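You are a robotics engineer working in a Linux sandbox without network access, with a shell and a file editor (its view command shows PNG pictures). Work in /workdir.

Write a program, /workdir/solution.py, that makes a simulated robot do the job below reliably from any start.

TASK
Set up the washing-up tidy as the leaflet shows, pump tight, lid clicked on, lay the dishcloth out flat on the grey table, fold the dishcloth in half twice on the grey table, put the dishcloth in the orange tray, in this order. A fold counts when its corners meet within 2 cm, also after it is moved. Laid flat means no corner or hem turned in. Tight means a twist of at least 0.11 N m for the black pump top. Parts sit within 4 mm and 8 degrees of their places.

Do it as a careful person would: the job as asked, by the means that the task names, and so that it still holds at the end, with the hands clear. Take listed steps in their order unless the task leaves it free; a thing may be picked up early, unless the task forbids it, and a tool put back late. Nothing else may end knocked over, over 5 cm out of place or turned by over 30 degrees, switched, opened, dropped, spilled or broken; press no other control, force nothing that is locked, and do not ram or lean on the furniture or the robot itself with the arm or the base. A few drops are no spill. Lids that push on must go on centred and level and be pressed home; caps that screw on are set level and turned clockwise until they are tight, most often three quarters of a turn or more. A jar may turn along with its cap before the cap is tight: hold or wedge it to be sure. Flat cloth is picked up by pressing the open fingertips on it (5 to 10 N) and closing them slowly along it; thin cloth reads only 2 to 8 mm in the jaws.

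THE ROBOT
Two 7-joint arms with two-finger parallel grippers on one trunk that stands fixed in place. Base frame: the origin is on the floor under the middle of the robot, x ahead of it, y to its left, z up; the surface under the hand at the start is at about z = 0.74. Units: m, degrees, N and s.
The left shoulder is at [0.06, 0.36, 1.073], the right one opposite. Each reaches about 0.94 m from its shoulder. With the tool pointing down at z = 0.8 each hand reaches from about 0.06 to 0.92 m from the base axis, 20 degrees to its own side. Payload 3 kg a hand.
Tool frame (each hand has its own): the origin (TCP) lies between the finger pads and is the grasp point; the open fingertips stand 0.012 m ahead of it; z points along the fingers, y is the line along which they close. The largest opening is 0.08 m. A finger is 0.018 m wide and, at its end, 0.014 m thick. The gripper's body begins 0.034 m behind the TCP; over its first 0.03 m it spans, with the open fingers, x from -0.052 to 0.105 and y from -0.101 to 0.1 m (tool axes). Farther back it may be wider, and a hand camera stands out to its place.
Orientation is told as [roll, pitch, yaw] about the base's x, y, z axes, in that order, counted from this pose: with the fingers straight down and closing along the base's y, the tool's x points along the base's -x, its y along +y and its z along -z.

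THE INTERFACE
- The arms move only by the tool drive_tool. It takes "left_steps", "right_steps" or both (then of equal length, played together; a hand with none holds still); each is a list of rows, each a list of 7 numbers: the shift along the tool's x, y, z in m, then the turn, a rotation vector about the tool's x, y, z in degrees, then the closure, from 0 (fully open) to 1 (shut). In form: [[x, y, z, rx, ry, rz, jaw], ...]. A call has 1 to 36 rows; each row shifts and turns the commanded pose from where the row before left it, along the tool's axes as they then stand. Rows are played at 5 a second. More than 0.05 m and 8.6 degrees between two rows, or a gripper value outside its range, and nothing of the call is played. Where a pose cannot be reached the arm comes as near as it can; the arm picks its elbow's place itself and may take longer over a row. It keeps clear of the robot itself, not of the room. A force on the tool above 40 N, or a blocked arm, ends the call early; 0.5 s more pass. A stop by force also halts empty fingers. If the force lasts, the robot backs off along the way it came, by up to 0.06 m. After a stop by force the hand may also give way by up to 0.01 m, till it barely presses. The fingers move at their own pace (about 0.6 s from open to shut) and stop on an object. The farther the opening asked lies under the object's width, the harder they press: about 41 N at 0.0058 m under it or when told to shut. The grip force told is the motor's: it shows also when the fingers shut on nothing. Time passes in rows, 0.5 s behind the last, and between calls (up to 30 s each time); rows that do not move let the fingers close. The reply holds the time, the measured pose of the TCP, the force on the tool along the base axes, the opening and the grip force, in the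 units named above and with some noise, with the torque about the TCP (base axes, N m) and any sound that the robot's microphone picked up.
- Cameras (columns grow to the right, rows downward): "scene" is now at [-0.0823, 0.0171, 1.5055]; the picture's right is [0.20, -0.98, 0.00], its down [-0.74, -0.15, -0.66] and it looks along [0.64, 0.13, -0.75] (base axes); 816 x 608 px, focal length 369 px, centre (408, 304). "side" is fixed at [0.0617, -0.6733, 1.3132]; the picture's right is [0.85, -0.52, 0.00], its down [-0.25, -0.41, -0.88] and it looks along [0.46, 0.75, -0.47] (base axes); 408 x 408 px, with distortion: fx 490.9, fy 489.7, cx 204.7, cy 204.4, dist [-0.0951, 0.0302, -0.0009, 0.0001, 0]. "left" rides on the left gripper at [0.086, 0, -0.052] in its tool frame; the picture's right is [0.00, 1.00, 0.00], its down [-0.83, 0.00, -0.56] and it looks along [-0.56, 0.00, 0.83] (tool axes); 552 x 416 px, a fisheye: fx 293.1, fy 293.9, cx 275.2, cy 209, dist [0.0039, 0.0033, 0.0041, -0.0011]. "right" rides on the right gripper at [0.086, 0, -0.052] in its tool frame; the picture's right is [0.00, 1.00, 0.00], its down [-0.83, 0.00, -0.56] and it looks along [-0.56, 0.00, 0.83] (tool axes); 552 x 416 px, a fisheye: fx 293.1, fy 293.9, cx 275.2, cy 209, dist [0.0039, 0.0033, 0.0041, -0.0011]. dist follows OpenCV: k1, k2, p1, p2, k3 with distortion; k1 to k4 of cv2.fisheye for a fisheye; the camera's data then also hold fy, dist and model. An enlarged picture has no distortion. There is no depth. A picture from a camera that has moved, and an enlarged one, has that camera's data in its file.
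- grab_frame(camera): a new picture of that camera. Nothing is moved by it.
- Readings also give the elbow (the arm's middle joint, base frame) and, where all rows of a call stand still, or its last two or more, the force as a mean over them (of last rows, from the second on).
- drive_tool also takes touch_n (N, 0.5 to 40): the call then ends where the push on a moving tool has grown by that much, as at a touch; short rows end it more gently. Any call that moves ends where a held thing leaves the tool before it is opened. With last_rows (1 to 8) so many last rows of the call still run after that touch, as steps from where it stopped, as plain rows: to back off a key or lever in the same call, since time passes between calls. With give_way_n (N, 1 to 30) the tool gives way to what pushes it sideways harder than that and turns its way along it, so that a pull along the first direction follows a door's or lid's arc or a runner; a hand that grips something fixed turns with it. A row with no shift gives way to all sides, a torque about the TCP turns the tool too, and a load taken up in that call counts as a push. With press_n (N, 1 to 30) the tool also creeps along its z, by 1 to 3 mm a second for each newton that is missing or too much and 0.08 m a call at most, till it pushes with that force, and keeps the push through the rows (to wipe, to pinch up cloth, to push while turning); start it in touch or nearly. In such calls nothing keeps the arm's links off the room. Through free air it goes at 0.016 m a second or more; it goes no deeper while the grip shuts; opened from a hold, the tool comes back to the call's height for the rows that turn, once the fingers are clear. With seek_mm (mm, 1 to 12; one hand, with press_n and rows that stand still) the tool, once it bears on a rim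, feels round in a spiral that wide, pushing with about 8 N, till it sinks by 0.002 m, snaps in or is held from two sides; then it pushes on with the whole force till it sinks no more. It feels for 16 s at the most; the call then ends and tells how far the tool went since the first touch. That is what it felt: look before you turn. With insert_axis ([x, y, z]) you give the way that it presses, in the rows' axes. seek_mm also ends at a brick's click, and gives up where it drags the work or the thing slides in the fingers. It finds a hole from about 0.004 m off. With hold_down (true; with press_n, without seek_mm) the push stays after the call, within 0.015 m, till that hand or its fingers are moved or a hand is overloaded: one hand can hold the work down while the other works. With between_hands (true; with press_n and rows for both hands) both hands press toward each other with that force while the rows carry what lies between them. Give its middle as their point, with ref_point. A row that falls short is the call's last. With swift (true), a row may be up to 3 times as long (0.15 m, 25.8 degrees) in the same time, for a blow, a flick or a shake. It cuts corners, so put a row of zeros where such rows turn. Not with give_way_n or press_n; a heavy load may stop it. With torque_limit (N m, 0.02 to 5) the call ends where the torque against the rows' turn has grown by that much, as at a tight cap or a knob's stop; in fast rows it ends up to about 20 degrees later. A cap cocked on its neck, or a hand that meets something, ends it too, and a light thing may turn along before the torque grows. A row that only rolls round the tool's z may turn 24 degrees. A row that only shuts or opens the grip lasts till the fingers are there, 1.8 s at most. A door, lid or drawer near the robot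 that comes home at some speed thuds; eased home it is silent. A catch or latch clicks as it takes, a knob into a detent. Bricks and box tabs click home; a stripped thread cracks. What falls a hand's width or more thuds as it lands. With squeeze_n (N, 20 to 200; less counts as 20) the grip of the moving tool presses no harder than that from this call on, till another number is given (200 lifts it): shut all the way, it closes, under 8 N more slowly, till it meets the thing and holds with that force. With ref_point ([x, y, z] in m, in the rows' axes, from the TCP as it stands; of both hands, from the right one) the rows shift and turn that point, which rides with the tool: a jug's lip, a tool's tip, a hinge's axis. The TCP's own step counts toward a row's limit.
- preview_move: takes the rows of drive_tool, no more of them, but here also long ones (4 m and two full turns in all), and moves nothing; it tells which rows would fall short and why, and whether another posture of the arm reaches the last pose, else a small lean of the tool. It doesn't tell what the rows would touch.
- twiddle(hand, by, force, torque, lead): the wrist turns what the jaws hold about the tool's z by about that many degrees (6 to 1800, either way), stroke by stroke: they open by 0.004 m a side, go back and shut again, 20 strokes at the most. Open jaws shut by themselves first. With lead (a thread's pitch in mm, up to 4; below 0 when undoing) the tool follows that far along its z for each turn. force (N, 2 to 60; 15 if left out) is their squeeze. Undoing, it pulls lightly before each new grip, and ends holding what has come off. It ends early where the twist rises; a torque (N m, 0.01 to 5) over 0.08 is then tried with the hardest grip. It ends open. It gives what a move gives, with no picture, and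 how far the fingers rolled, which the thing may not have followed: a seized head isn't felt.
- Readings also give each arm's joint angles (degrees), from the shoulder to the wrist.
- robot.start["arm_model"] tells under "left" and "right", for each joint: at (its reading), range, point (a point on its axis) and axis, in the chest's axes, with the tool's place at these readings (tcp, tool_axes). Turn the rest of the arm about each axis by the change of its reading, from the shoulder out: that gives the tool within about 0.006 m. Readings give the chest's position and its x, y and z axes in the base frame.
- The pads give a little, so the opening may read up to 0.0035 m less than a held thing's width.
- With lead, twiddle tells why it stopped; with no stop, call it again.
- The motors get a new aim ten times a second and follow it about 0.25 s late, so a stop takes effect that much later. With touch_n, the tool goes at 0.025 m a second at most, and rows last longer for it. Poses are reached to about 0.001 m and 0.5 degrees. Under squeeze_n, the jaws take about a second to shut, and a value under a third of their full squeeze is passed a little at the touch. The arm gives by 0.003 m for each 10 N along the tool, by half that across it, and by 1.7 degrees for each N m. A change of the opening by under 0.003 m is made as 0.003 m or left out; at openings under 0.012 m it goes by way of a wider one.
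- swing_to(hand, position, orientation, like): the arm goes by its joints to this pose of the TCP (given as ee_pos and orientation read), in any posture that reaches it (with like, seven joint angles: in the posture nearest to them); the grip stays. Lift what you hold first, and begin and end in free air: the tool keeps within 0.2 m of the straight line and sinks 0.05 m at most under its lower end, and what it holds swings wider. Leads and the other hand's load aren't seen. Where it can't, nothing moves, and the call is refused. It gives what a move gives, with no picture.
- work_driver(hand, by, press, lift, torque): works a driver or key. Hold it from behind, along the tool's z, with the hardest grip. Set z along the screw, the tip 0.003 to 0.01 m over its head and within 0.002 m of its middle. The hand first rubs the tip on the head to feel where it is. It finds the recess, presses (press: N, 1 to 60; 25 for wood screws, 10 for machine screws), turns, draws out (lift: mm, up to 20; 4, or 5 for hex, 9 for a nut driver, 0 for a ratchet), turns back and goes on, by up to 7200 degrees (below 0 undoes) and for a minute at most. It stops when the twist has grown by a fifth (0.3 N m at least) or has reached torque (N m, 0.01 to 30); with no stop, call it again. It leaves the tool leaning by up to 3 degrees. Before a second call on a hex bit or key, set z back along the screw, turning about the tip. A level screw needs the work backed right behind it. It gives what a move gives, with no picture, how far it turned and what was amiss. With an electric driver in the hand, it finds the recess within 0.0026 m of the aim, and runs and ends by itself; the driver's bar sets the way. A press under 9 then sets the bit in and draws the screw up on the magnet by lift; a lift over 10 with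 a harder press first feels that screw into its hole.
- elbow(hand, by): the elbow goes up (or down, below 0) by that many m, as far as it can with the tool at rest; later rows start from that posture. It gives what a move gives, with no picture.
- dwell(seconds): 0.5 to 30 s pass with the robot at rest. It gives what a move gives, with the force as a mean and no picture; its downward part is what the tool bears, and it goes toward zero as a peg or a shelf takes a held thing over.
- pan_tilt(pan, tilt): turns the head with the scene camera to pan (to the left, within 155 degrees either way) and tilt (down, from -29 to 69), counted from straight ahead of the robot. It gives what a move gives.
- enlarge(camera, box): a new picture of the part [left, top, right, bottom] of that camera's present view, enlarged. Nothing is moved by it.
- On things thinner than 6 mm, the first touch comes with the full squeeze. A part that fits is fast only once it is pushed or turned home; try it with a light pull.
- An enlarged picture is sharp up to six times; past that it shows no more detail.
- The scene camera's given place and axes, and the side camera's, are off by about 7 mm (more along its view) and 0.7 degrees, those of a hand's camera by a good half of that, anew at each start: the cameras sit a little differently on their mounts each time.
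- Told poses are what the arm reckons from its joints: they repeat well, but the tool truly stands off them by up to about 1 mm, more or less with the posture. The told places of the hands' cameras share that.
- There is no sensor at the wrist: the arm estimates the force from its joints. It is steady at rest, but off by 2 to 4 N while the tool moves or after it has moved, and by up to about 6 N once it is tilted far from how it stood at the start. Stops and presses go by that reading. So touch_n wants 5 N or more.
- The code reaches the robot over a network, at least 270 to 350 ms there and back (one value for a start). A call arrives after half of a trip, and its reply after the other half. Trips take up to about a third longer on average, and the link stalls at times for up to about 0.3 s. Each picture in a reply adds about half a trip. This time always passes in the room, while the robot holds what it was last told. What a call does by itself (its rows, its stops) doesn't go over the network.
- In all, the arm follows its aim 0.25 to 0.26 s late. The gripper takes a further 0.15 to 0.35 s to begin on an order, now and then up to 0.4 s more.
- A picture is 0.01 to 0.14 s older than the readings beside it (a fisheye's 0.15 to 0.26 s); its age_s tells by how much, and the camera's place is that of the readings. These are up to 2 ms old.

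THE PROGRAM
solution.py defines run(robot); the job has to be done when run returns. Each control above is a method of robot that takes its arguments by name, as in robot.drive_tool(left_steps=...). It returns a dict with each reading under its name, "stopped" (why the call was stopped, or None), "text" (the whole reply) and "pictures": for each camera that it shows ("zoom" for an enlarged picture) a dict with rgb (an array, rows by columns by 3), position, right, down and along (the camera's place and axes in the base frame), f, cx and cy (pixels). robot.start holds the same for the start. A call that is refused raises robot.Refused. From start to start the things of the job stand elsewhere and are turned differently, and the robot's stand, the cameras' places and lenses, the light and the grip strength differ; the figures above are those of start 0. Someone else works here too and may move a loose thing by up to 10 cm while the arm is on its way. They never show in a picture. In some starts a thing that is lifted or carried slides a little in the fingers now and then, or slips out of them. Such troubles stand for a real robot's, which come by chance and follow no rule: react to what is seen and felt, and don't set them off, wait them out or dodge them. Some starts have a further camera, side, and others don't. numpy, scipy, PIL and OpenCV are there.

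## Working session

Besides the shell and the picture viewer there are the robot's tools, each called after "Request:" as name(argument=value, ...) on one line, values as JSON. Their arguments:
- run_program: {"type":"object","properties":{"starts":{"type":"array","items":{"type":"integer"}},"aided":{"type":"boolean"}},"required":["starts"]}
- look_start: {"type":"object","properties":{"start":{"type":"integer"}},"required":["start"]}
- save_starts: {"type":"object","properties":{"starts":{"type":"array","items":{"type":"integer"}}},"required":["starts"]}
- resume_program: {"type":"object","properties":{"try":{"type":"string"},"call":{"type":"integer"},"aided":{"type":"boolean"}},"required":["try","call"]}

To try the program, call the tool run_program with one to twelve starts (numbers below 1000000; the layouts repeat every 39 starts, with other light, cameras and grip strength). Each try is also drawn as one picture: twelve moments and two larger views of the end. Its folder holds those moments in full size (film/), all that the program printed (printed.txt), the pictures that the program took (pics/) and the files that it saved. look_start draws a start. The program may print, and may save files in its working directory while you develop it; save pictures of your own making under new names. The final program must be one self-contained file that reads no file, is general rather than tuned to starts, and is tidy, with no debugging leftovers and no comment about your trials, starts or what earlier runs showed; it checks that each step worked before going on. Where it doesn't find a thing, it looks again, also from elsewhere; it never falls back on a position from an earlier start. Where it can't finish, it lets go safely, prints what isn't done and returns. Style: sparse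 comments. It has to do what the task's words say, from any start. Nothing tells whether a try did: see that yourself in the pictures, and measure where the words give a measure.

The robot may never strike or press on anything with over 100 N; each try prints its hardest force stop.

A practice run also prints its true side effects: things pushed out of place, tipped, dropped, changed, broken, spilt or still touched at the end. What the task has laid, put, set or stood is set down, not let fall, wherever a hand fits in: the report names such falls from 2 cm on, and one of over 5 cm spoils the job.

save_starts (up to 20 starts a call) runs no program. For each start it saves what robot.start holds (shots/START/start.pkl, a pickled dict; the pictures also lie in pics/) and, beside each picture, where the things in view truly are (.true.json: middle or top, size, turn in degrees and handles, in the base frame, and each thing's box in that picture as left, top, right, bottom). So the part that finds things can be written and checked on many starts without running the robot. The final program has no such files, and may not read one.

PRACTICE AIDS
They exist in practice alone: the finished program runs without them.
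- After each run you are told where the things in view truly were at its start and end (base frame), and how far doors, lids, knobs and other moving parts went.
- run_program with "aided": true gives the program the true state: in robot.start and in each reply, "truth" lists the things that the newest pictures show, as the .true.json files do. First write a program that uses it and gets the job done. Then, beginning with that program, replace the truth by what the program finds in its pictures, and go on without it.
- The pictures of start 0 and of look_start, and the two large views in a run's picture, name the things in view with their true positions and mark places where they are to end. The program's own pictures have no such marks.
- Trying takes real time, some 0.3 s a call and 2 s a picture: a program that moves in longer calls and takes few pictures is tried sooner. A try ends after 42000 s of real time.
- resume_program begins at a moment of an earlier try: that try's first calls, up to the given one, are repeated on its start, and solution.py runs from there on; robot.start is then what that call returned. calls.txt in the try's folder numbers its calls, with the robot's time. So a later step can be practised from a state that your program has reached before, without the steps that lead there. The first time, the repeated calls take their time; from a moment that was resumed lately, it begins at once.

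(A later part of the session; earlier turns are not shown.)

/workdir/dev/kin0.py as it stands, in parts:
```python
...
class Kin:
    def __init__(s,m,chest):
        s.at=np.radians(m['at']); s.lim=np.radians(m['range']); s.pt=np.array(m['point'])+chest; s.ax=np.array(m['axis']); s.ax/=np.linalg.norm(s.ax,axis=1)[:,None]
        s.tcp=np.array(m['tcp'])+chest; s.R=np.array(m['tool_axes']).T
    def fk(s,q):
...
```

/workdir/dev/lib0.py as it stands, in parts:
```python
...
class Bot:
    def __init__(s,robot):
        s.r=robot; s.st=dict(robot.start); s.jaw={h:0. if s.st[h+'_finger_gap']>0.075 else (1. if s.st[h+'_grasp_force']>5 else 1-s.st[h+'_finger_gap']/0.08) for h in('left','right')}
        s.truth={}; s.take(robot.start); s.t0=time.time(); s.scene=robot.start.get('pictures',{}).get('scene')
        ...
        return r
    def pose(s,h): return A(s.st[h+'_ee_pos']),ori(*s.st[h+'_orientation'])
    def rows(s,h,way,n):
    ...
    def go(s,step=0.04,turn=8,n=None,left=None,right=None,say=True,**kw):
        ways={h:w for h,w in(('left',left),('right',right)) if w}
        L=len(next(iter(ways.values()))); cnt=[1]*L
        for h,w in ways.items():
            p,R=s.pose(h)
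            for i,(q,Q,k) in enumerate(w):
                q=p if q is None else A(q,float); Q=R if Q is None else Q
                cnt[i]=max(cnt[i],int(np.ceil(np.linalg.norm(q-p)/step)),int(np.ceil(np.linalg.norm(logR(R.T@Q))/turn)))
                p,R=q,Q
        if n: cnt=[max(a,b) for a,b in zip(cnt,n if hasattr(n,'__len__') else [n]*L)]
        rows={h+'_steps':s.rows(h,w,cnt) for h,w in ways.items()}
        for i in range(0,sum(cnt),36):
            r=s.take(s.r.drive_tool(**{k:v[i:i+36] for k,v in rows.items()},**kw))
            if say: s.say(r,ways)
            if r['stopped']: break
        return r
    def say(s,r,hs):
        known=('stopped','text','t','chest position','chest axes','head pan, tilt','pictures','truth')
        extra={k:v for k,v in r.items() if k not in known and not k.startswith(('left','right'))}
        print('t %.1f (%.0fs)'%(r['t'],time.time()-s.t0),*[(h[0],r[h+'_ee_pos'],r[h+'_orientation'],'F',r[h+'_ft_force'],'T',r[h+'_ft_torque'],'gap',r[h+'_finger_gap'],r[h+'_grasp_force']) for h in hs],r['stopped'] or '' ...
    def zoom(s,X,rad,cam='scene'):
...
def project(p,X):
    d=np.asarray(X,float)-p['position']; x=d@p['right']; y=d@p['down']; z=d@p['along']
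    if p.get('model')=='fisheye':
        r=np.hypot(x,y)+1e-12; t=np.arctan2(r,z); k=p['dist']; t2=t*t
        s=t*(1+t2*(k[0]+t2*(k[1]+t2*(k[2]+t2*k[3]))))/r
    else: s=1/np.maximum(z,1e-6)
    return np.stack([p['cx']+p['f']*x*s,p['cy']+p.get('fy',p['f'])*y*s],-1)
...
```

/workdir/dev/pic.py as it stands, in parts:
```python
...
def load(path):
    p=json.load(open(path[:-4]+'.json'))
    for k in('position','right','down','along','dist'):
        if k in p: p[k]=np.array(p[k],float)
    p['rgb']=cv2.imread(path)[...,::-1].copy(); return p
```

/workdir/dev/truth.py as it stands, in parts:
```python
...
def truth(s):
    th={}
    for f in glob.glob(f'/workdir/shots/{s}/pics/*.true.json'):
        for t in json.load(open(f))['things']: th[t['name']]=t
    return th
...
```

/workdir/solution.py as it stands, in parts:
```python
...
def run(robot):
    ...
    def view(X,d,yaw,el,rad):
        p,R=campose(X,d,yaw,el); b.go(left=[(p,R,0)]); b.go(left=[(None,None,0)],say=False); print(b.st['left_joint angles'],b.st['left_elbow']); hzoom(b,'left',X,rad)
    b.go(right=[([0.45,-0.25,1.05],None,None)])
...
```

View /workdir/dev/v/a.png

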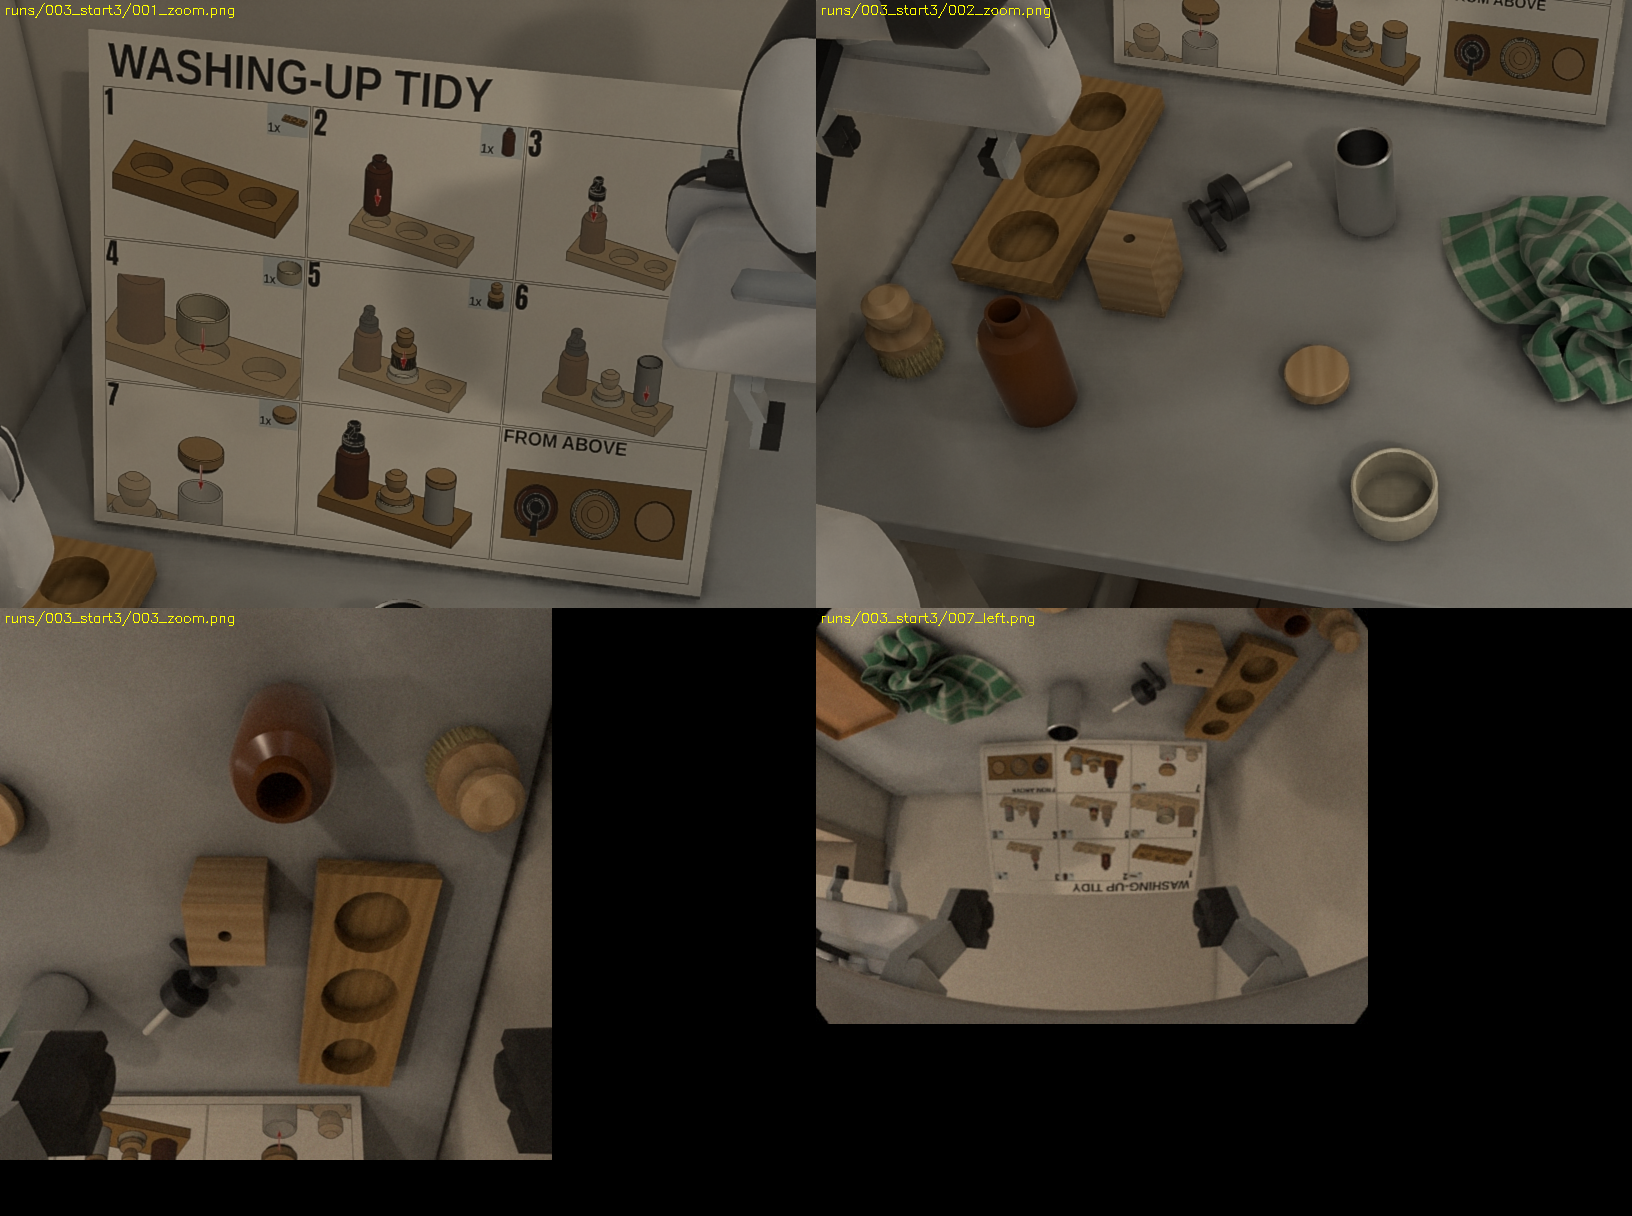

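View /workdir/dev/v/b.png

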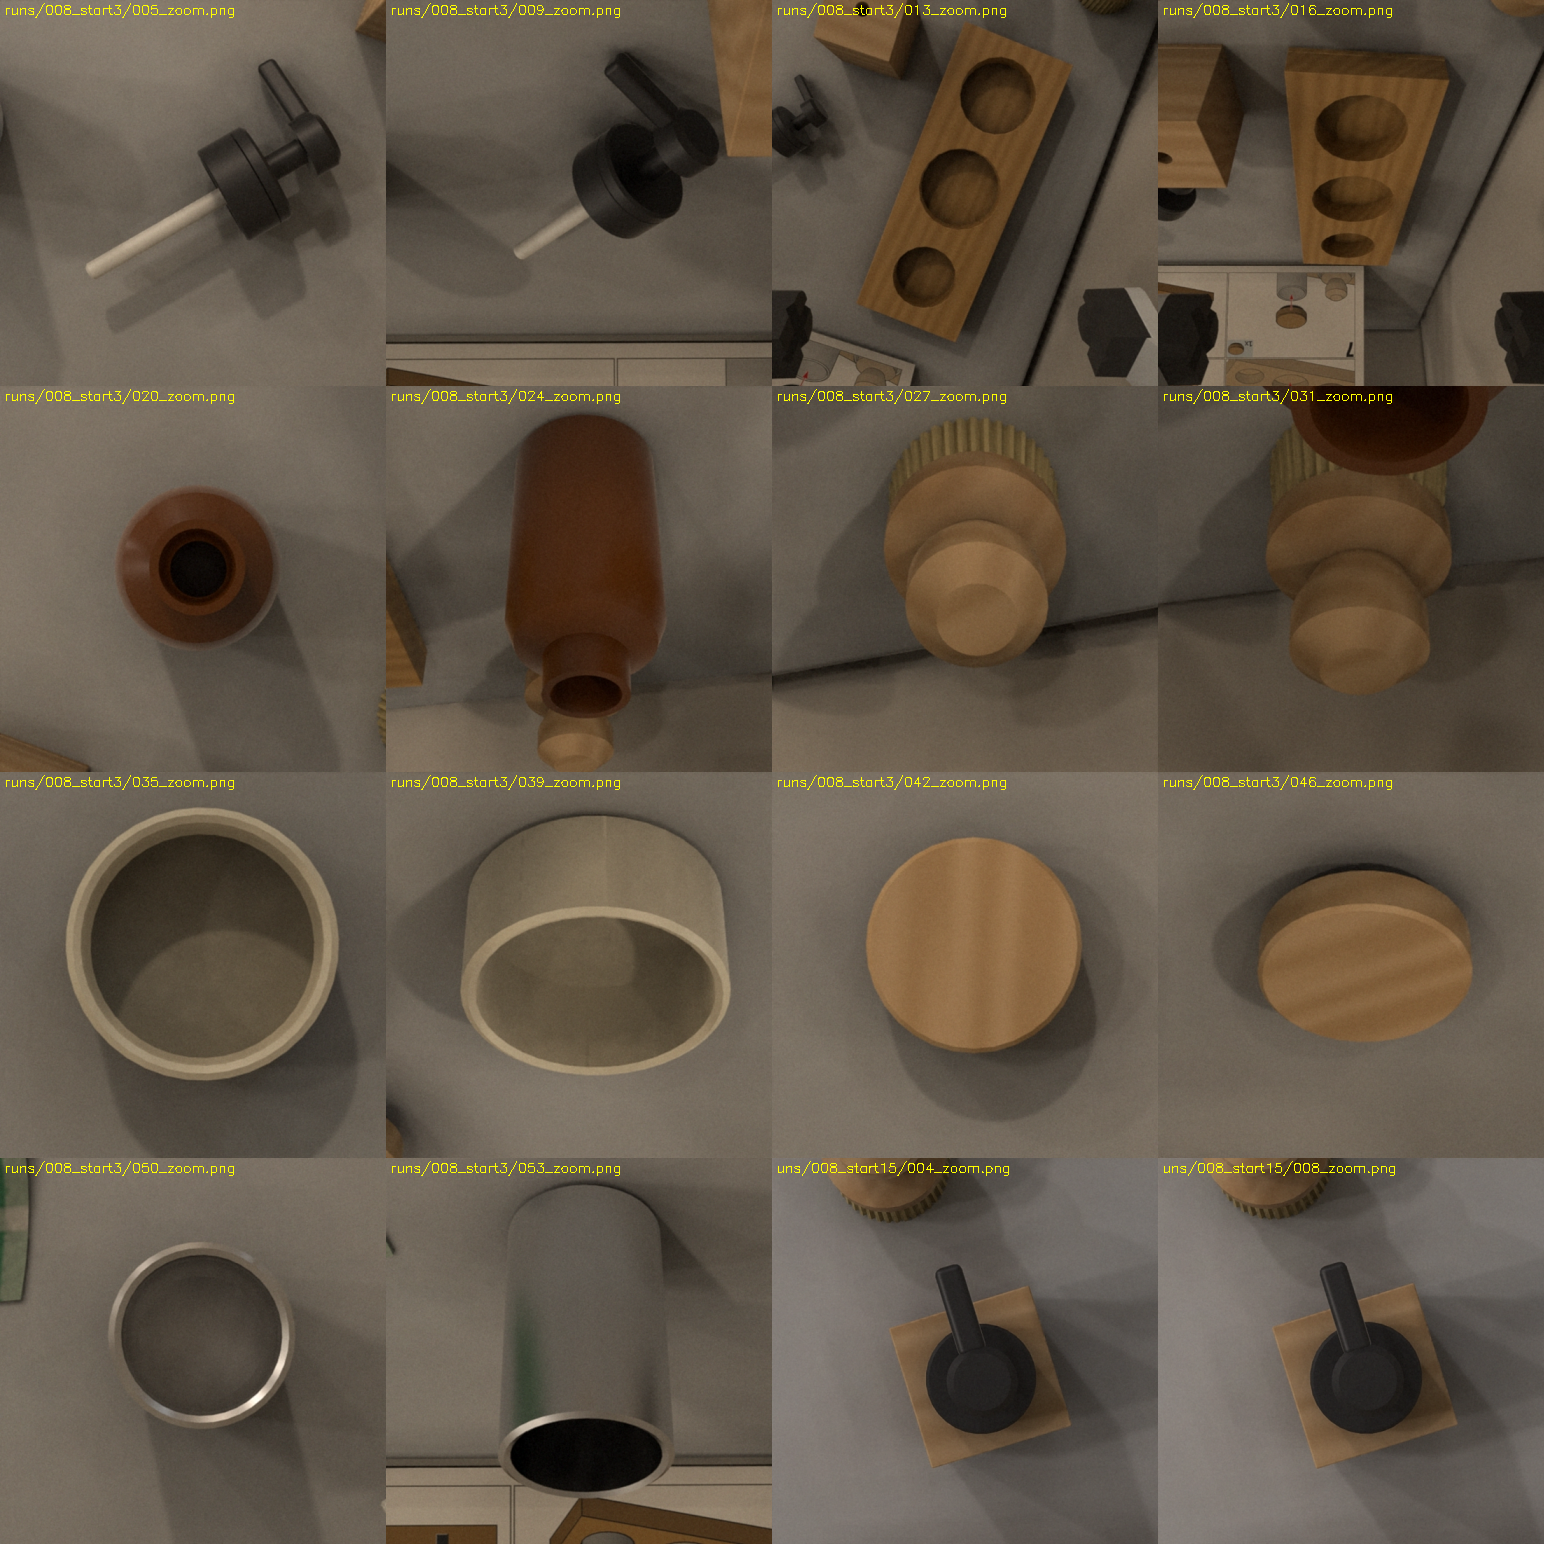

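```bash
cd /workdir; cat > /tmp/tri.py <<'E'
import sys; sys.path.insert(0,'/workdir/dev')
from lib0 import *; from pic import load; from truth import truth
from scipy.optimize import least_squares
a=load('runs/003_start3/pics/001_zoom.png'); b=load('runs/003_start3/pics/007_left.png')
print(truth(3)['tidy leaflet'] if 'tidy leaflet' in truth(3) else truth(3).keys(), truth(3)['grey table'])
for n,ua,ub in (('top left',(89,29),(1194-816,891-608)),('bottom left',(95,520),(1206-816,742-608)),('bottom right',(701,596),(980-816,743-608))):
    r=least_squares(lambda X:np.r_[(project(a,X)-ua)/3,project(b,X)-ub],[0.8,0.3,0.8]); print(n,r.x.round(3),r.fun.round(1))
for s in range(20):
    t=truth(s); print(s,t['grey table']['top'],[ (v['centre'],v['yaw']) for k,v in t.items() if 'leaf' in k])
E
python3 /tmp/tri.py; grep -h -i leaf runs/00[5-8]*/printed.txt | head
```

```text
{'name': 'tidy leaflet', 'centre': [0.84, 0.24, 0.873], 'size': [0.42, 0.193, 0.265], 'yaw': -90.0, 'tilt': 0, 'foot_top_z': [0.74, 1.005], 'box': [86, 302, 313, 402]} {'name': 'grey table', 'top': [0.648, 0.09, 0.74], 'size': [0.89, 0.705], 'yaw': -90.0}
top left [0.934 0.471 1.   ] [ 2.2 -0.1  2.7  0.3]
bottom left [0.822 0.492 0.691] [ 3.  -0.3  3.1 -0.2]
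bottom right [0.751 0.034 0.742] [1.2 3.2 1.7 2.7]
0 [0.748, 0.14, 0.74] []
1 [0.648, 0.09, 0.74] []
2 [0.648, 0.09, 0.74] [([0.871, 0.286, 0.873], -86.0)]
3 [0.648, 0.09, 0.74] [([0.84, 0.24, 0.873], -90.0)]
4 [0.748, 0.19, 0.74] []
5 [0.698, 0.14, 0.74] []
6 [0.698, 0.09, 0.74] []
7 [0.698, 0.14, 0.74] []
8 [0.598, 0.14, 0.74] []
9 [0.748, 0.09, 0.74] []
10 [0.648, 0.14, 0.74] []
11 [0.648, 0.09, 0.74] []
12 [0.798, 0.09, 0.74] []
13 [0.698, 0.14, 0.74] []
14 [0.748, 0.09, 0.74] []
15 [0.648, 0.09, 0.74] []
16 [0.748, 0.14, 0.74] []
17 [0.648, 0.09, 0.74] []
18 [0.648, 0.09, 0.74] []
19 [0.748, 0.14, 0.74] []
```

```bash
mkdir -p /workdir/src; cd /workdir; cat > src/a_core.py <<'E'
"""Sets up the washing-up tidy, lays the dishcloth flat, folds it twice and puts it in the tray."""
from collections import namedtuple

import cv2
import numpy as np
from scipy import ndimage
from scipy.optimize import least_squares
from scipy.spatial.transform import Rotation

TABLE = 0.74
UP = np.array([0.0, 0.0, 1.0])
OPEN = 0.08


class Trouble(Exception):
    """A step did not work out."""


# ---------------------------------------------------------------- geometry

def vec(*parts):
    return np.hstack(parts).astype(float)


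def norm(v):
    return np.linalg.norm(v, axis=-1)


def unit(v):
    return v / np.maximum(norm(v), 1e-12)[..., None]


def wrap(angle, period=360.0):
    return (angle + period / 2) % period - period / 2


def heading(angle):
    a = np.radians(angle)
    return np.stack([np.cos(a), np.sin(a), np.zeros_like(a)], -1)


def bearing(v):
    return np.degrees(np.arctan2(v[..., 1], v[..., 0]))


def at_height(p, z):
    return vec(p[:2], z)


def spin(rotvec):
    return Rotation.from_rotvec(rotvec, degrees=True).as_matrix()


def spin_of(matrix):
    return Rotation.from_matrix(matrix).as_rotvec(degrees=True)


def tool_axes(yaw, pitch=0.0, roll=0.0):
    return Rotation.from_euler('xyz', [roll, pitch, yaw], degrees=True).as_matrix() * [-1, 1, -1]


def apply(matrix, v):
    return (matrix @ v[..., None])[..., 0]


def lattice(*ranges):
    return np.stack(np.meshgrid(*ranges, indexing='ij'), -1).reshape(-1, len(ranges))


def balls(points, radius=0.0):
    points = np.atleast_2d(points)
    return np.c_[points, np.full(len(points), radius)]


# ---------------------------------------------------------------- obstacles

def box(centre, size, axes=np.eye(3)):
    def distance(points):
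        d = np.abs((points - centre) @ axes) - np.asarray(size) / 2
        return norm(np.maximum(d, 0)) + np.minimum(d.max(-1), 0)
    return distance


def cylinder(foot, axis, radius, low, high):
    def distance(points):
        d = points - foot
        along = d @ axis
        across = np.sqrt(np.maximum((d * d).sum(-1) - along ** 2, 0)) - radius
        beyond = np.maximum(low - along, along - high)
        return np.hypot(np.maximum(across, 0), np.maximum(beyond, 0)) + np.minimum(np.maximum(across, beyond), 0)
    return distance


def half_space(point, normal):
    return lambda points: (points - point) @ normal


def cluster(spheres):
    def distance(points):
        squares = (points ** 2).sum(-1)[..., None] - 2 * points @ spheres[:, :3].T + (spheres[:, :3] ** 2).sum(-1)
        return (np.sqrt(np.maximum(squares, 0)) - spheres[:, 3]).min(-1)
    return distance


def clearance(solids, spheres):
    """Least distance of each set of spheres (..., n, 4) from the solids."""
    least = np.full(spheres.shape[:-2], 1.0)
    for solid in solids:
        least = np.minimum(least, (solid(spheres[..., :3]) - spheres[..., 3]).min(-1))
    return least


def carried(spheres, pos, axes):
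    centres = spheres[:, :3] @ np.swapaxes(axes, -1, -2) + pos[..., None, :]
    return np.concatenate([centres, np.broadcast_to(spheres[:, 3:], centres.shape[:-1] + (1,))], -1)


def finger_spheres(gap):
    outline = [(0, 0.012), (0.014, 0.012), (0, -0.002), (0.016, -0.002), (0.021, -0.014), (0.027, -0.027)]
    return balls([(x, side * (gap / 2 + y), z) for side in (-1, 1) for x in (-0.009, 0, 0.009) for y, z in outline])


PALM = np.vstack([
    balls(lattice([-0.012, 0.012], np.linspace(-0.093, 0.093, 15), [-0.043]), 0.009),
    balls(lattice([0], np.linspace(-0.082, 0.082, 7), [-0.062, -0.09]), 0.022),
    balls(lattice([-0.043], [-0.008, 0.008], [-0.051, -0.073]), 0.01),
    balls([(0.094, 0, -0.062)], 0.021),
    balls(np.linspace((0.03, 0, -0.09), (0.075, 0, -0.07), 5), 0.009),
    balls(lattice([0], [0], [-0.125, -0.155, -0.2]), 0.046),
    balls(lattice([0], [-0.075, 0.075], [-0.13]), 0.026)])


# ---------------------------------------------------------------- kinematics

class Chain:
    """Kinematics of one arm, for many postures at once (angles in degrees)."""

    def __init__(self, model, chest, chest_axes, side):
        frame = np.array(chest_axes, float).T
        self.at = np.array(model['at'], float)
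        self.low, self.high = np.array(model['range'], float).T
        self.points = np.array(model['point']) @ frame.T + chest
        self.axes = unit(np.array(model['axis']) @ frame.T)
        self.tcp = frame @ model['tcp'] + chest
        self.tool = Rotation.from_matrix(frame @ np.array(model['tool_axes']).T).as_matrix()
        shoulder, _, upper, elbow, wrist, _, last = self.points
        ahead = self.axes[4] * np.sign(self.axes[4] @ (wrist - elbow))
        inward = -side * self.axes[5]
        self.flesh = {
            2: np.vstack([balls(np.linspace(shoulder, upper, 4)[1:], 0.075), balls(elbow + side * 0.05 * self.axes[3], 0.066)]),
            3: np.vstack([balls(elbow - side * 0.05 * self.axes[3], 0.066), balls(wrist - 0.37 * ahead, 0.07)]),
            4: np.vstack([balls([wrist - d * ahead for d in (0.3, 0.24)], 0.064),
                          balls([wrist - d * ahead + s * inward for d, s in ((0.18, 0.04), (0.12, 0.07), (0.06, 0.08), (0, 0.07))], 0.052)]),
            5: np.vstack([balls(wrist, 0.056), balls(last - 0.045 * self.tool[:, 2], 0.05)])}

    def links(self, q):
        turn, shift, frames = np.eye(3), np.zeros(3), []
        for i in range(7):
            a = np.radians(q[..., i] - self.at[i])[..., None, None]
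            k = np.cross(np.eye(3), self.axes[i])
            step = np.eye(3) + np.sin(a) * k + (1 - np.cos(a)) * (k @ k)
            shift = shift + apply(turn, self.points[i] - step @ self.points[i])
            turn = turn @ step
            frames.append((turn, shift))
        return frames

    def pose(self, q):
        turn, shift = self.links(q)[-1]
        return turn @ self.tcp + shift, turn @ self.tool

    def spheres(self, q):
        frames = self.links(q)
        return np.concatenate([carried(s, frames[i][1], frames[i][0]) for i, s in self.flesh.items()], -2)

    def approach(self, q, pos, axes, rounds, swivel=None):
        """Least joint motion toward the pose; with swivel, the elbow goes that far out of the arm's upright plane."""
        for _ in range(rounds):
            frames = self.links(q)
            points = np.stack([turn @ p + shift for (turn, shift), p in zip(frames, self.points)], -2)
            hinges = np.stack([turn @ a for (turn, _), a in zip(frames, self.axes)], -2)
            turn, shift = frames[-1]
            now = turn @ self.tcp + shift
            twist = 0.5 * np.cross(turn @ self.tool, axes, axis=-2).sum(-1)
            error = np.concatenate([pos - now, 0.3 * twist], -1)
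            slope = np.concatenate([np.cross(hinges, now[..., None, :] - points), 0.3 * hinges], -1)
            if swivel is not None:
                across = unit(np.cross(UP, points[..., 4, :] - self.points[0]))
                out = ((points[..., 3, :] - self.points[0]) * across).sum(-1)
                lever = (np.cross(hinges, points[..., 3:4, :] - points) * across[..., None, :]).sum(-1) * (np.arange(7) < 3)
                lever[..., 0] = 0
                error = np.concatenate([error, 0.3 * (swivel - out)[..., None]], -1)
                slope = np.concatenate([slope, 0.3 * lever[..., None]], -1)
            damped = np.swapaxes(slope, -1, -2) @ slope + 2e-5 * np.eye(error.shape[-1])
            step = np.degrees(slope @ np.linalg.solve(damped, error[..., None]))[..., 0]
            q = q + step / np.maximum(np.abs(step).max(-1, keepdims=True) / 25, 1)
        return q

    def solve(self, pos, axes, swivel):
        wrist = pos - 0.207 * axes[..., 2] - self.points[0]
        q = np.zeros(pos.shape[:-1] + (7,)) + [0, 0, 0, 120, 0, 60, 0]
        q[..., 0] = bearing(wrist) * self.axes[0, 2]
        q[..., 1] = np.interp(norm(wrist[..., :2]), [0.3, 0.55, 0.8], [-35, 5, 65])
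        q[..., 3] = np.interp(norm(wrist), [0.3, 0.55, 0.8], [165, 125, 45])
        for _ in range(2):
            turn, _ = self.links(q)[-1]
            now = turn @ self.tool
            rest = np.swapaxes(now, -1, -2) @ axes
            roll = np.degrees(np.arctan2(rest[..., 1, 0] - rest[..., 0, 1], rest[..., 0, 0] + rest[..., 1, 1]))
            q[..., 6] += roll * np.sign(self.axes[6] @ self.tool[:, 2])
            q = self.approach(q, pos, axes, 9, swivel)
        middle = (self.low + self.high) / 2
        return self.approach(middle + wrap(q - middle), pos, axes, 3)

    def follow(self, q, positions, axes):
        """Postures along a path (first index), and for each step whether the arm gets there in comfort."""
        path = []
        for p, a in zip(positions, axes):
            q = self.approach(q, p, a, 3)
            path.append(q)
        path = np.array(path)
        p, a = self.pose(path)
        reached = (norm(p - positions) < 0.001) & (np.abs(a - axes).max((-1, -2)) < 0.01)
        return path, reached & (self.leeway(path) > 3) & (path[..., 3] > 30)

    def leeway(self, q):
        return np.minimum(q - self.low, self.high - q).min(-1)


# ---------------------------------------------------------------- the robot

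Station = namedtuple('Station', 'cost pos axes above q room tag')


class Hand:
    def __init__(self, body, name, side):
        start = body.robot.start
        self.body, self.name, self.side = body, name, side
        self.chain = Chain(start['arm_model'][name], np.array(start['chest position']), start['chest axes'], side)
        self.load = np.zeros((0, 4))
        self.read(start)
        self.jaw = 1.0 if start[name + '_grasp_force'] > 5 else float(np.clip(1 - self.gap / OPEN, 0, 1))

    def read(self, reply):
        if self.name + '_ee_pos' in reply:
            self.pos, angles, self.force, self.torque, self.q = (
                np.array(reply[f'{self.name}_{key}'], float) for key in ('ee_pos', 'orientation', 'ft_force', 'ft_torque', 'joint angles'))
            self.axes = tool_axes(*angles[::-1])
            self.gap = reply[self.name + '_finger_gap']

    @property
    def other(self):
        return self.body.right if self.side > 0 else self.body.left

    def spheres(self, q, load=None):
        load = self.load if load is None else load
        own = np.vstack([PALM, finger_spheres(self.gap), load])
        return np.concatenate([self.chain.spheres(q), carried(own, *self.chain.pose(q))], -2)

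    def bulk(self):
        coarse = np.vstack([PALM[PALM[:, 3] > 0.02], balls(lattice([0], [-0.04, 0, 0.04], [-0.015]), 0.03)])
        return cluster(np.vstack([self.chain.spheres(self.q), carried(coarse, self.pos, self.axes)]))

    def stations(self, options, solids, gap, rise, margin=0.003, load=None, near=(), keep=40):
        """Ranks tool poses (pos, axes, cost, tag) that can be reached straight down from `rise` above.

        The solids in `near` only have to clear the palm and the arm.
        """
        pos, axes, cost = (np.array([o[i] for o in options], float) for i in range(3))
        fingers = finger_spheres(gap) if load is None else np.vstack([finger_spheres(gap), load])
        solids, near = list(solids), list(near)
        room = clearance(solids + near, carried(PALM, pos, axes))
        for share in (0, 0.15, 0.4, 1):
            ok = room > margin
            lifted = pos[ok] + share * rise * UP
            room[ok] = np.minimum(room[ok], clearance(solids, carried(fingers, lifted, axes[ok])))
            if share:
                room[ok] = np.minimum(room[ok], clearance(solids + near, carried(PALM, lifted, axes[ok])))
        wrist = norm(pos - 0.207 * axes[..., 2] - self.chain.points[0])
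        usable = np.flatnonzero((room > margin) & (wrist < 0.81))
        order = usable[np.argsort((cost + crowding(room))[usable])]
        found = []
        for first in range(0, len(order), keep):
            swivels = -self.side * np.array([0, 0.07, 0.15, -0.07])
            index = np.repeat(order[first:first + keep], len(swivels))
            swivel = np.tile(swivels, len(index) // len(swivels))
            heights = np.linspace(0, rise, 2 + int(rise / 0.03))[:, None, None] * UP
            q = self.chain.solve(pos[index], axes[index], swivel)
            path, fine = self.chain.follow(q, pos[index] + heights, np.broadcast_to(axes[index], (len(heights),) + axes[index].shape))
            arm_room = clearance(solids + near + [self.other.bulk()], self.chain.spheres(path)).min(0)
            hand_room = clearance([self.other.bulk()], carried(PALM, pos[index] + heights, axes[index])).min(0)
            strain = (np.maximum(15 - self.chain.leeway(path).min(0), 0) / 10 + np.maximum(12 - np.abs(path[..., 5]).min(0), 0) / 6
                      + np.maximum(45 - path[..., 3].min(0), 0) / 15 + np.abs(path[-1] - self.q).max(-1) / 300 + 2 * np.abs(swivel))
            total = cost[index] + crowding(room[index]) + crowding(np.minimum(arm_room, hand_room) / 2) + strain
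            for k in np.flatnonzero(fine.all(0) & (arm_room > margin + 0.003) & (hand_room > 0.01)):
                i = index[k]
                found.append(Station(total[k], pos[i], axes[i], pos[i] + rise * UP, path[-1, k], room[i], options[i][3]))
            if len(found) > 5:
                break
        return sorted(found, key=lambda s: s.cost)

    def swing_room(self, start, end, solids, level):
        """Clearance of a move by the joints, or -1 if it strays or tips what is held."""
        q = np.linspace(start, end, 3 + int(np.abs(end - start).max() / 4))
        pos, axes = self.chain.pose(q)
        line = np.linspace(pos[0], pos[-1], 20)
        stray = norm(pos[:, None] - line).min(1).max() > 0.17 or pos[:, 2].min() < min(pos[0, 2], pos[-1, 2]) - 0.04
        if stray or (level and (axes[:, 2] @ axes[0, 2]).min() < np.cos(np.radians(level))):
            return -1
        room = clearance(solids, self.spheres(q))
        needed = np.minimum(np.minimum(room[0] + 0.002 * np.arange(len(q)), room[-1] + 0.002 * np.arange(len(q))[::-1]) - 0.003, 0.025)
        return (room - needed).min()

    def route(self, goal, solids, level=None):
        solids = list(solids) + [self.other.bulk()]
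        if self.swing_room(self.q, goal, solids, level) > 0:
            return [goal]
        (start_pos, start_axes), (end_pos, end_axes) = self.chain.pose(self.q), self.chain.pose(goal)
        random = np.random.default_rng(0)
        for attempt in range(60):
            count = 1 + attempt % 3
            shares = (np.arange(count) + random.uniform(0.2, 0.8, count) if attempt > 2 else np.arange(count) + 0.5) / count
            q = self.q + shares[:, None] * (goal - self.q)
            pos = start_pos + shares[:, None] * (end_pos - start_pos)
            pos = pos + [0, -0.03 * self.side, 0.03] + random.uniform(-1, 1, (count, 3)) * min(0.004 * attempt, 0.12) + 0.002 * attempt * UP
            axes = self.chain.pose(q)[1]
            if level:
                lean = np.cross(apply(axes, start_axes[2]), UP)
                axes = spin(np.degrees(np.arcsin(np.clip(norm(lean), 0, 1)))[:, None] * unit(lean)) @ axes
            q = self.chain.approach(q, pos, axes, 8)
            stops = [self.q, *q, goal]
            if self.chain.leeway(q).min() > 3 and all(self.swing_room(a, b, solids, level) > 0 for a, b in zip(stops, stops[1:])):
                return stops[1:]
        return None

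    def swing(self, stations, solids, level=None):
        """Goes above the first of the stations to which there is a free way."""
        for station in stations[:8]:
            route = self.route(station.q, solids, level)
            if route is None:
                continue
            try:
                for q in route:
                    pos, axes = (station.above, station.axes) if q is route[-1] else self.chain.pose(q)
                    angles = Rotation.from_matrix(axes * [-1, 1, -1]).as_euler('xyz', degrees=True)
                    reply = self.body.call('swing_to', hand=self.name, position=pos.tolist(), orientation=angles.tolist(), like=q.tolist())
                    log('   swing miss', np.round(self.q - q), np.round(self.pos - pos, 4))  #DEV
                    if reply['stopped']:
                        raise Trouble(f'the {self.name} arm was stopped: {reply["stopped"]}')
                return station
            except self.body.robot.Refused as e:
                log('   REFUSED', e)  #DEV
                continue
        raise Trouble(f'there is no free way for the {self.name} arm')

    def rows(self, poses):
        pos, axes, rows = self.pos, self.axes, []
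        for p, a, jaw in poses:
            rows.append([*((p - pos) @ axes).tolist(), *spin_of(axes.T @ a).tolist(), float(jaw)])
            pos, axes, self.jaw = p, a, float(jaw)
        return rows

    def path(self, pos=None, axes=None, step=0.03, turn=7.0, count=1):
        pos = self.pos if pos is None else pos
        rotvec = np.zeros(3) if axes is None else spin_of(axes @ self.axes.T)
        count = int(max(count, np.ceil(norm(pos - self.pos) / step), np.ceil(norm(rotvec) / turn)))
        return [(self.pos + s * (pos - self.pos), spin(s * rotvec) @ self.axes, self.jaw) for s in np.arange(1, count + 1) / count]

    def move(self, pos=None, axes=None, step=0.03, turn=7.0, count=1, **options):
        return self.body.play({self: self.path(pos, axes, step, turn, count)}, **options)

    def settle(self, pos, axes, **options):
        for _ in range(3):
            if norm(pos - self.pos) < 0.0004 and norm(spin_of(axes @ self.axes.T)) < 0.4:
                break
            if self.move(pos, axes, **options)['stopped']:
                break

    def hold_still(self, rows, **options):
        return self.body.play({self: [(self.pos, self.axes, self.jaw)] * rows}, **options)

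    def set_gap(self, gap, **options):
        self.jaw = float(np.clip(1 - gap / OPEN, 0, 1))
        return self.hold_still(1, **options)


def crowding(room):
    return 3 * np.exp(-np.maximum(room, 0) / 0.007)


class Body:
    def __init__(self, robot):
        self.robot = robot
        self.left, self.right = Hand(self, 'left', 1), Hand(self, 'right', -1)

    def call(self, control, **arguments):
        reply = getattr(self.robot, control)(**arguments)
        self.left.read(reply)
        self.right.read(reply)
        trace(self, control, arguments, reply)  #DEV
        return reply

    def play(self, paths, **options):
        rows = {hand.name + '_steps': hand.rows(poses) for hand, poses in paths.items()}
        for first in range(0, len(next(iter(rows.values()))), 36):
            reply = self.call('drive_tool', **{key: r[first:first + 36] for key, r in rows.items()}, **options)
            if reply['stopped']:
                break
        return reply
E
cat > dev/devhead.py <<'E'
import os, sys, time, pickle
_LOG = {'f': None, 't0': time.time(), 'n': 0, 'truth': {}, 'rec': []}
def log(*a):
    if _LOG['f'] is None:
        _LOG['f'] = open('log.txt', 'w', buffering=1) if 'runs' in os.getcwd() else sys.stdout
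        np.set_printoptions(precision=4, suppress=True, linewidth=220)
    print(*a, file=_LOG['f'])
def start_no():
    return int(os.getcwd().split('start')[-1].split('_')[0])
def trace(body, control, arguments, reply):
    _LOG['n'] += 1
    for t in reply.get('truth', []) or []:
        _LOG['truth'][t['name']] = t
    opts = {k: (np.round(v, 3).tolist() if isinstance(v, (list, float)) else v) for k, v in arguments.items() if not k.endswith('_steps') and k not in ('like', 'position', 'orientation', 'hand')}
    hands = [h for h in (body.left, body.right) if h.name + '_steps' in arguments or arguments.get('hand') == h.name]
    n = [len(v) for k, v in arguments.items() if k.endswith('_steps')][:1]
    known = ('stopped', 'text', 't', 'chest position', 'chest axes', 'head pan, tilt', 'pictures', 'truth')
    extra = {k: v for k, v in reply.items() if k not in known and not k.startswith(('left', 'right'))}
    s = ' '.join('%s%s o%s F%s T%s g%.4f' % (h.name[0].upper(), h.pos.tolist(), reply[h.name + '_orientation'], h.force.tolist(), np.round(h.torque, 2).tolist(), h.gap) for h in hands if h.name + '_ee_pos' in reply)
    log('  #%d t%.1f %s%s %s %s %s %s' % (_LOG['n'], reply.get('t', -1), control[:5], n or '', opts or '', s.replace(', ', ','), 'STOP:' + reply['stopped'] if reply.get('stopped') else '', extra or ''))
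    _LOG['rec'].append((control, arguments, {k: v for k, v in reply.items() if k != 'pictures'}))
    if 'runs' in os.getcwd():
        with open('rec.pkl', 'ab') as f: pickle.dump(_LOG['rec'][-1], f)
E
cat > dev/build.py <<'E'
"""build.py [final] parts...: concatenates src parts into solution.py (or dev/mod.py with 'mod')."""
import sys,re
args=sys.argv[1:]
final='final' in args; mod='mod' in args
parts=[a for a in args if a not in('final','mod')]
out=[]
for i,p in enumerate(parts):
    s=open('/workdir/'+p).read().strip('\n')
    if final:
        s=re.sub(r'(?ms)^ *#DEV\{.*?#DEV\}\n?','',s)
        s='\n'.join(l for l in s.split('\n') if '#DEV' not in l).replace(' as e:',':')
    out.append(s)
    if i==0 and not final: out.append(open('/workdir/dev/devhead.py').read())
open('/workdir/dev/mod.py' if mod else '/workdir/solution.py','w').write('\n\n\n'.join(out)+'\n')
E
python3 dev/build.py mod src/a_core.py; cat > /tmp/t1.py <<'E'
import sys,time; sys.path.insert(0,'/workdir/dev')
from mod import *; from truth import *
class R: start=start(0)
b=Body(R); h=b.left
np.set_printoptions(precision=3,suppress=True,linewidth=200)
print(h.chain.pose(h.q),h.pos)
rng=np.random.default_rng(0)
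N=400
pos=np.c_[rng.uniform(0.35,0.8,N),rng.uniform(0.1,0.55,N),rng.uniform(0.76,0.9,N)]
yaw=rng.uniform(-180,110,N); pit=rng.uniform(-30,30,N)
axes=np.array([tool_axes(y,p) for y,p in zip(yaw,pit)])
for sw in (0,-0.07,-0.15):
    t=time.time(); q=h.chain.solve(pos,axes,np.full(N,sw)); p,a=h.chain.pose(q); ok=(norm(p-pos)<1e-3)&(np.abs(a-axes).max((1,2))<0.01)
    fr=h.chain.links(q); E=fr[3][0]@h.chain.points[3]+fr[3][1]; W=fr[4][0]@h.chain.points[4]+fr[4][1]
    out=((E-h.chain.points[0])*unit(np.cross(UP,W-h.chain.points[0]))).sum(-1)
    print(sw,time.time()-t,ok.mean(),(ok&(h.chain.leeway(q)>3)).mean(),np.percentile(out[ok],[5,50,95]))
    print(np.c_[pos,yaw,pit,q][:6])
    print(np.c_[pos,yaw,pit,q][~ok|(h.chain.leeway(q)<3)][:8])
E
python3 /tmp/t1.py
```

```text
(array([0.475, 0.428, 0.996]), array([[-1.,  0., -0.],
       [ 0.,  1.,  0.],
       [ 0.,  0., -1.]])) [0.474 0.428 0.996]
0 0.08304548263549805 0.9925 0.855 [-0.128  0.007  0.138]
[[   0.637    0.191    0.88   -90.82     5.918   37.538   26.078  -20.891  114.767    4.997   42.58   -76.09 ]
 [   0.471    0.522    0.847  -71.503   23.475  -67.142   15.531   49.198  143.059  -57.754   42.933  -41.358]
 [   0.368    0.143    0.787   21.627    1.94   -26.489   23.889   48.641  153.46   -55.363   20.092   95.324]
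 [   0.357    0.102    0.856  -88.113   -1.957   40.557    0.254    0.462  158.309    4.151   20.155  -50.982]
 [   0.716    0.245    0.866  -26.4     14.724   36.689   48.204  -34.207   83.584   21.768   70.285  -27.661]
 [   0.761    0.546    0.771    8.883   -2.757  -52.569  130.89   126.141   80.935 -140.282  107.033   13.988]]
[[   0.761    0.546    0.771    8.883   -2.757  -52.569  130.89   126.141   80.935 -140.282  107.033   13.988]
 [   0.717    0.531    0.785  -21.675   20.713   30.119  106.31  -100.079   69.347   90.656  103.7    -61.629]
 [   0.799    0.402    0.778  -52.924   -3.384  -27.266  135.431  147.028   76.05  -152.811  111.146  -44.028]
 [   0.791    0.442    0.778   62.063  -21.517   36.379  137.91  -129.212   84.758  131.778   94.484   39.636]
 [   0.77     0.203    0.787 -101.711  -15.31   -21.983  132.375  136.823   76.309 -131.415  107.488  -72.888]
 [   0.418    0.354    0.76  -176.158   13.246  -22.215   26.836   31.73   162.291   40.769  -24.582 -211.054]
 [   0.391    0.189    0.83   -37.278  -26.893   65.979   20.712  -50.281  168.398  -40.657  -36.719   24.161]
 [   0.769    0.274    0.884  108.957    6.363  -29.732   51.367   46.125   87.142  -35.488   54.895 -226.908]]
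-0.07 0.0924379825592041 0.81 0.685 [-0.078  0.083  0.118]
[[   0.637    0.191    0.88   -90.82     5.918   -7.291   27.172   25.898  113.87   -24.445   45.659  -56.725]
 [   0.471    0.522    0.847  -71.503   23.475  100.421  -21.643 -118.23   142.284  -64.011   48.662  -37.85 ]
 [   0.368    0.143    0.787   21.627    1.94  -109.133  -15.929  152.318  155.519   39.719   14.325   26.77 ]
 [   0.357    0.102    0.856  -88.113   -1.957  -49.091  -12.842   96.406  156.436   35.406   24.738  -73.135]
 [   0.716    0.245    0.866  -26.4     14.724  -20.125   51.783   42.611   82.427  -36.639   75.247    3.506]
 [   0.761    0.546    0.771    8.883   -2.757  -45.711   62.88    40.635   81.727  -47.167   50.286   17.542]]
[[   0.761    0.546    0.771    8.883   -2.757  -45.711   62.88    40.635   81.727  -47.167   50.286   17.542]
 [   0.678    0.474    0.806  -94.874  -29.578  -46.773   47.814   34.222   99.479    2.87    51.073 -116.417]
 [   0.771    0.364    0.851 -111.255   27.662  -26.787   50.08    39.929   90.59   -69.88    60.334  -67.178]
 [   0.717    0.531    0.785  -21.675   20.713  -38.308   62.944   39.585   73.516  -46.68    78.323  -12.132]
 [   0.736    0.541    0.899   10.688   -1.585  -54.058   48.352   49.187   90.863  -41.309   58.016   17.516]
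 [   0.429    0.477    0.807  -35.569  -23.187   69.89    23.477  -83.417  154.863   99.104   39.509 -137.049]
 [   0.738    0.45     0.817  -84.038  -27.988  -31.766   47.839   22.511   91.02    14.955   49.11  -110.097]
 [   0.627    0.36     0.85    24.688    8.323  -46.53    35.706   47.395  116.674  -30.162   49.469   43.209]]
-0.15 0.07013916969299316 0.755 0.6075 [-0.15   0.021  0.125]
[[   0.637    0.191    0.88   -90.82     5.918 -162.697  -24.492 -179.921  114.695   -8.41    42.818  -67.174]
 [   0.471    0.522    0.847  -71.503   23.475   58.029   29.018  -67.688  147.602    8.455   25.377  -87.224]
 [   0.368    0.143    0.787   21.627    1.94   -71.924  -32.345  120.325  151.391   70.523   31.355    6.604]
 [   0.357    0.102    0.856  -88.113   -1.957  -46.075  -28.735   96.305  153.673   57.769   35.872  -88.255]
 [   0.716    0.245    0.866  -26.4     14.724  -20.649   52.167   43.447   82.387  -37.351   75.537    3.846]
 [   0.761    0.546    0.771    8.883   -2.757  -50.483   65.314   44.467   87.777  -53.15    49.988   20.277]]
[[   0.637    0.191    0.88   -90.82     5.918 -162.697  -24.492 -179.921  114.695   -8.41    42.818  -67.174]
 [   0.761    0.546    0.771    8.883   -2.757  -50.483   65.314   44.467   87.777  -53.15    49.988   20.277]
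 [   0.595    0.178    0.84  -163.659   15.769  168.307  -25.924 -151.734  128.13   -55.123   24.027 -100.825]
 [   0.771    0.364    0.851 -111.255   27.662  -54.324   30.122   63.855  111.43   -84.209   55.759  -54.454]
 [   0.717    0.531    0.785  -21.675   20.713  -41.906   64.599   43.529   77.538  -51.169   78.618   -9.479]
 [   0.738    0.45     0.817  -84.038  -27.988  -34.241   48.699   25.541   91.109   11.685   48.705 -108.189]
 [   0.641    0.177    0.875 -101.814  -15.095  -25.098   28.547   41.16   122.214  -14.483   32.38   -79.806]
 [   0.627    0.36     0.85    24.688    8.323 -164.559  -26.424  163.483  117.212   15.03    45.976   13.48 ]]
```

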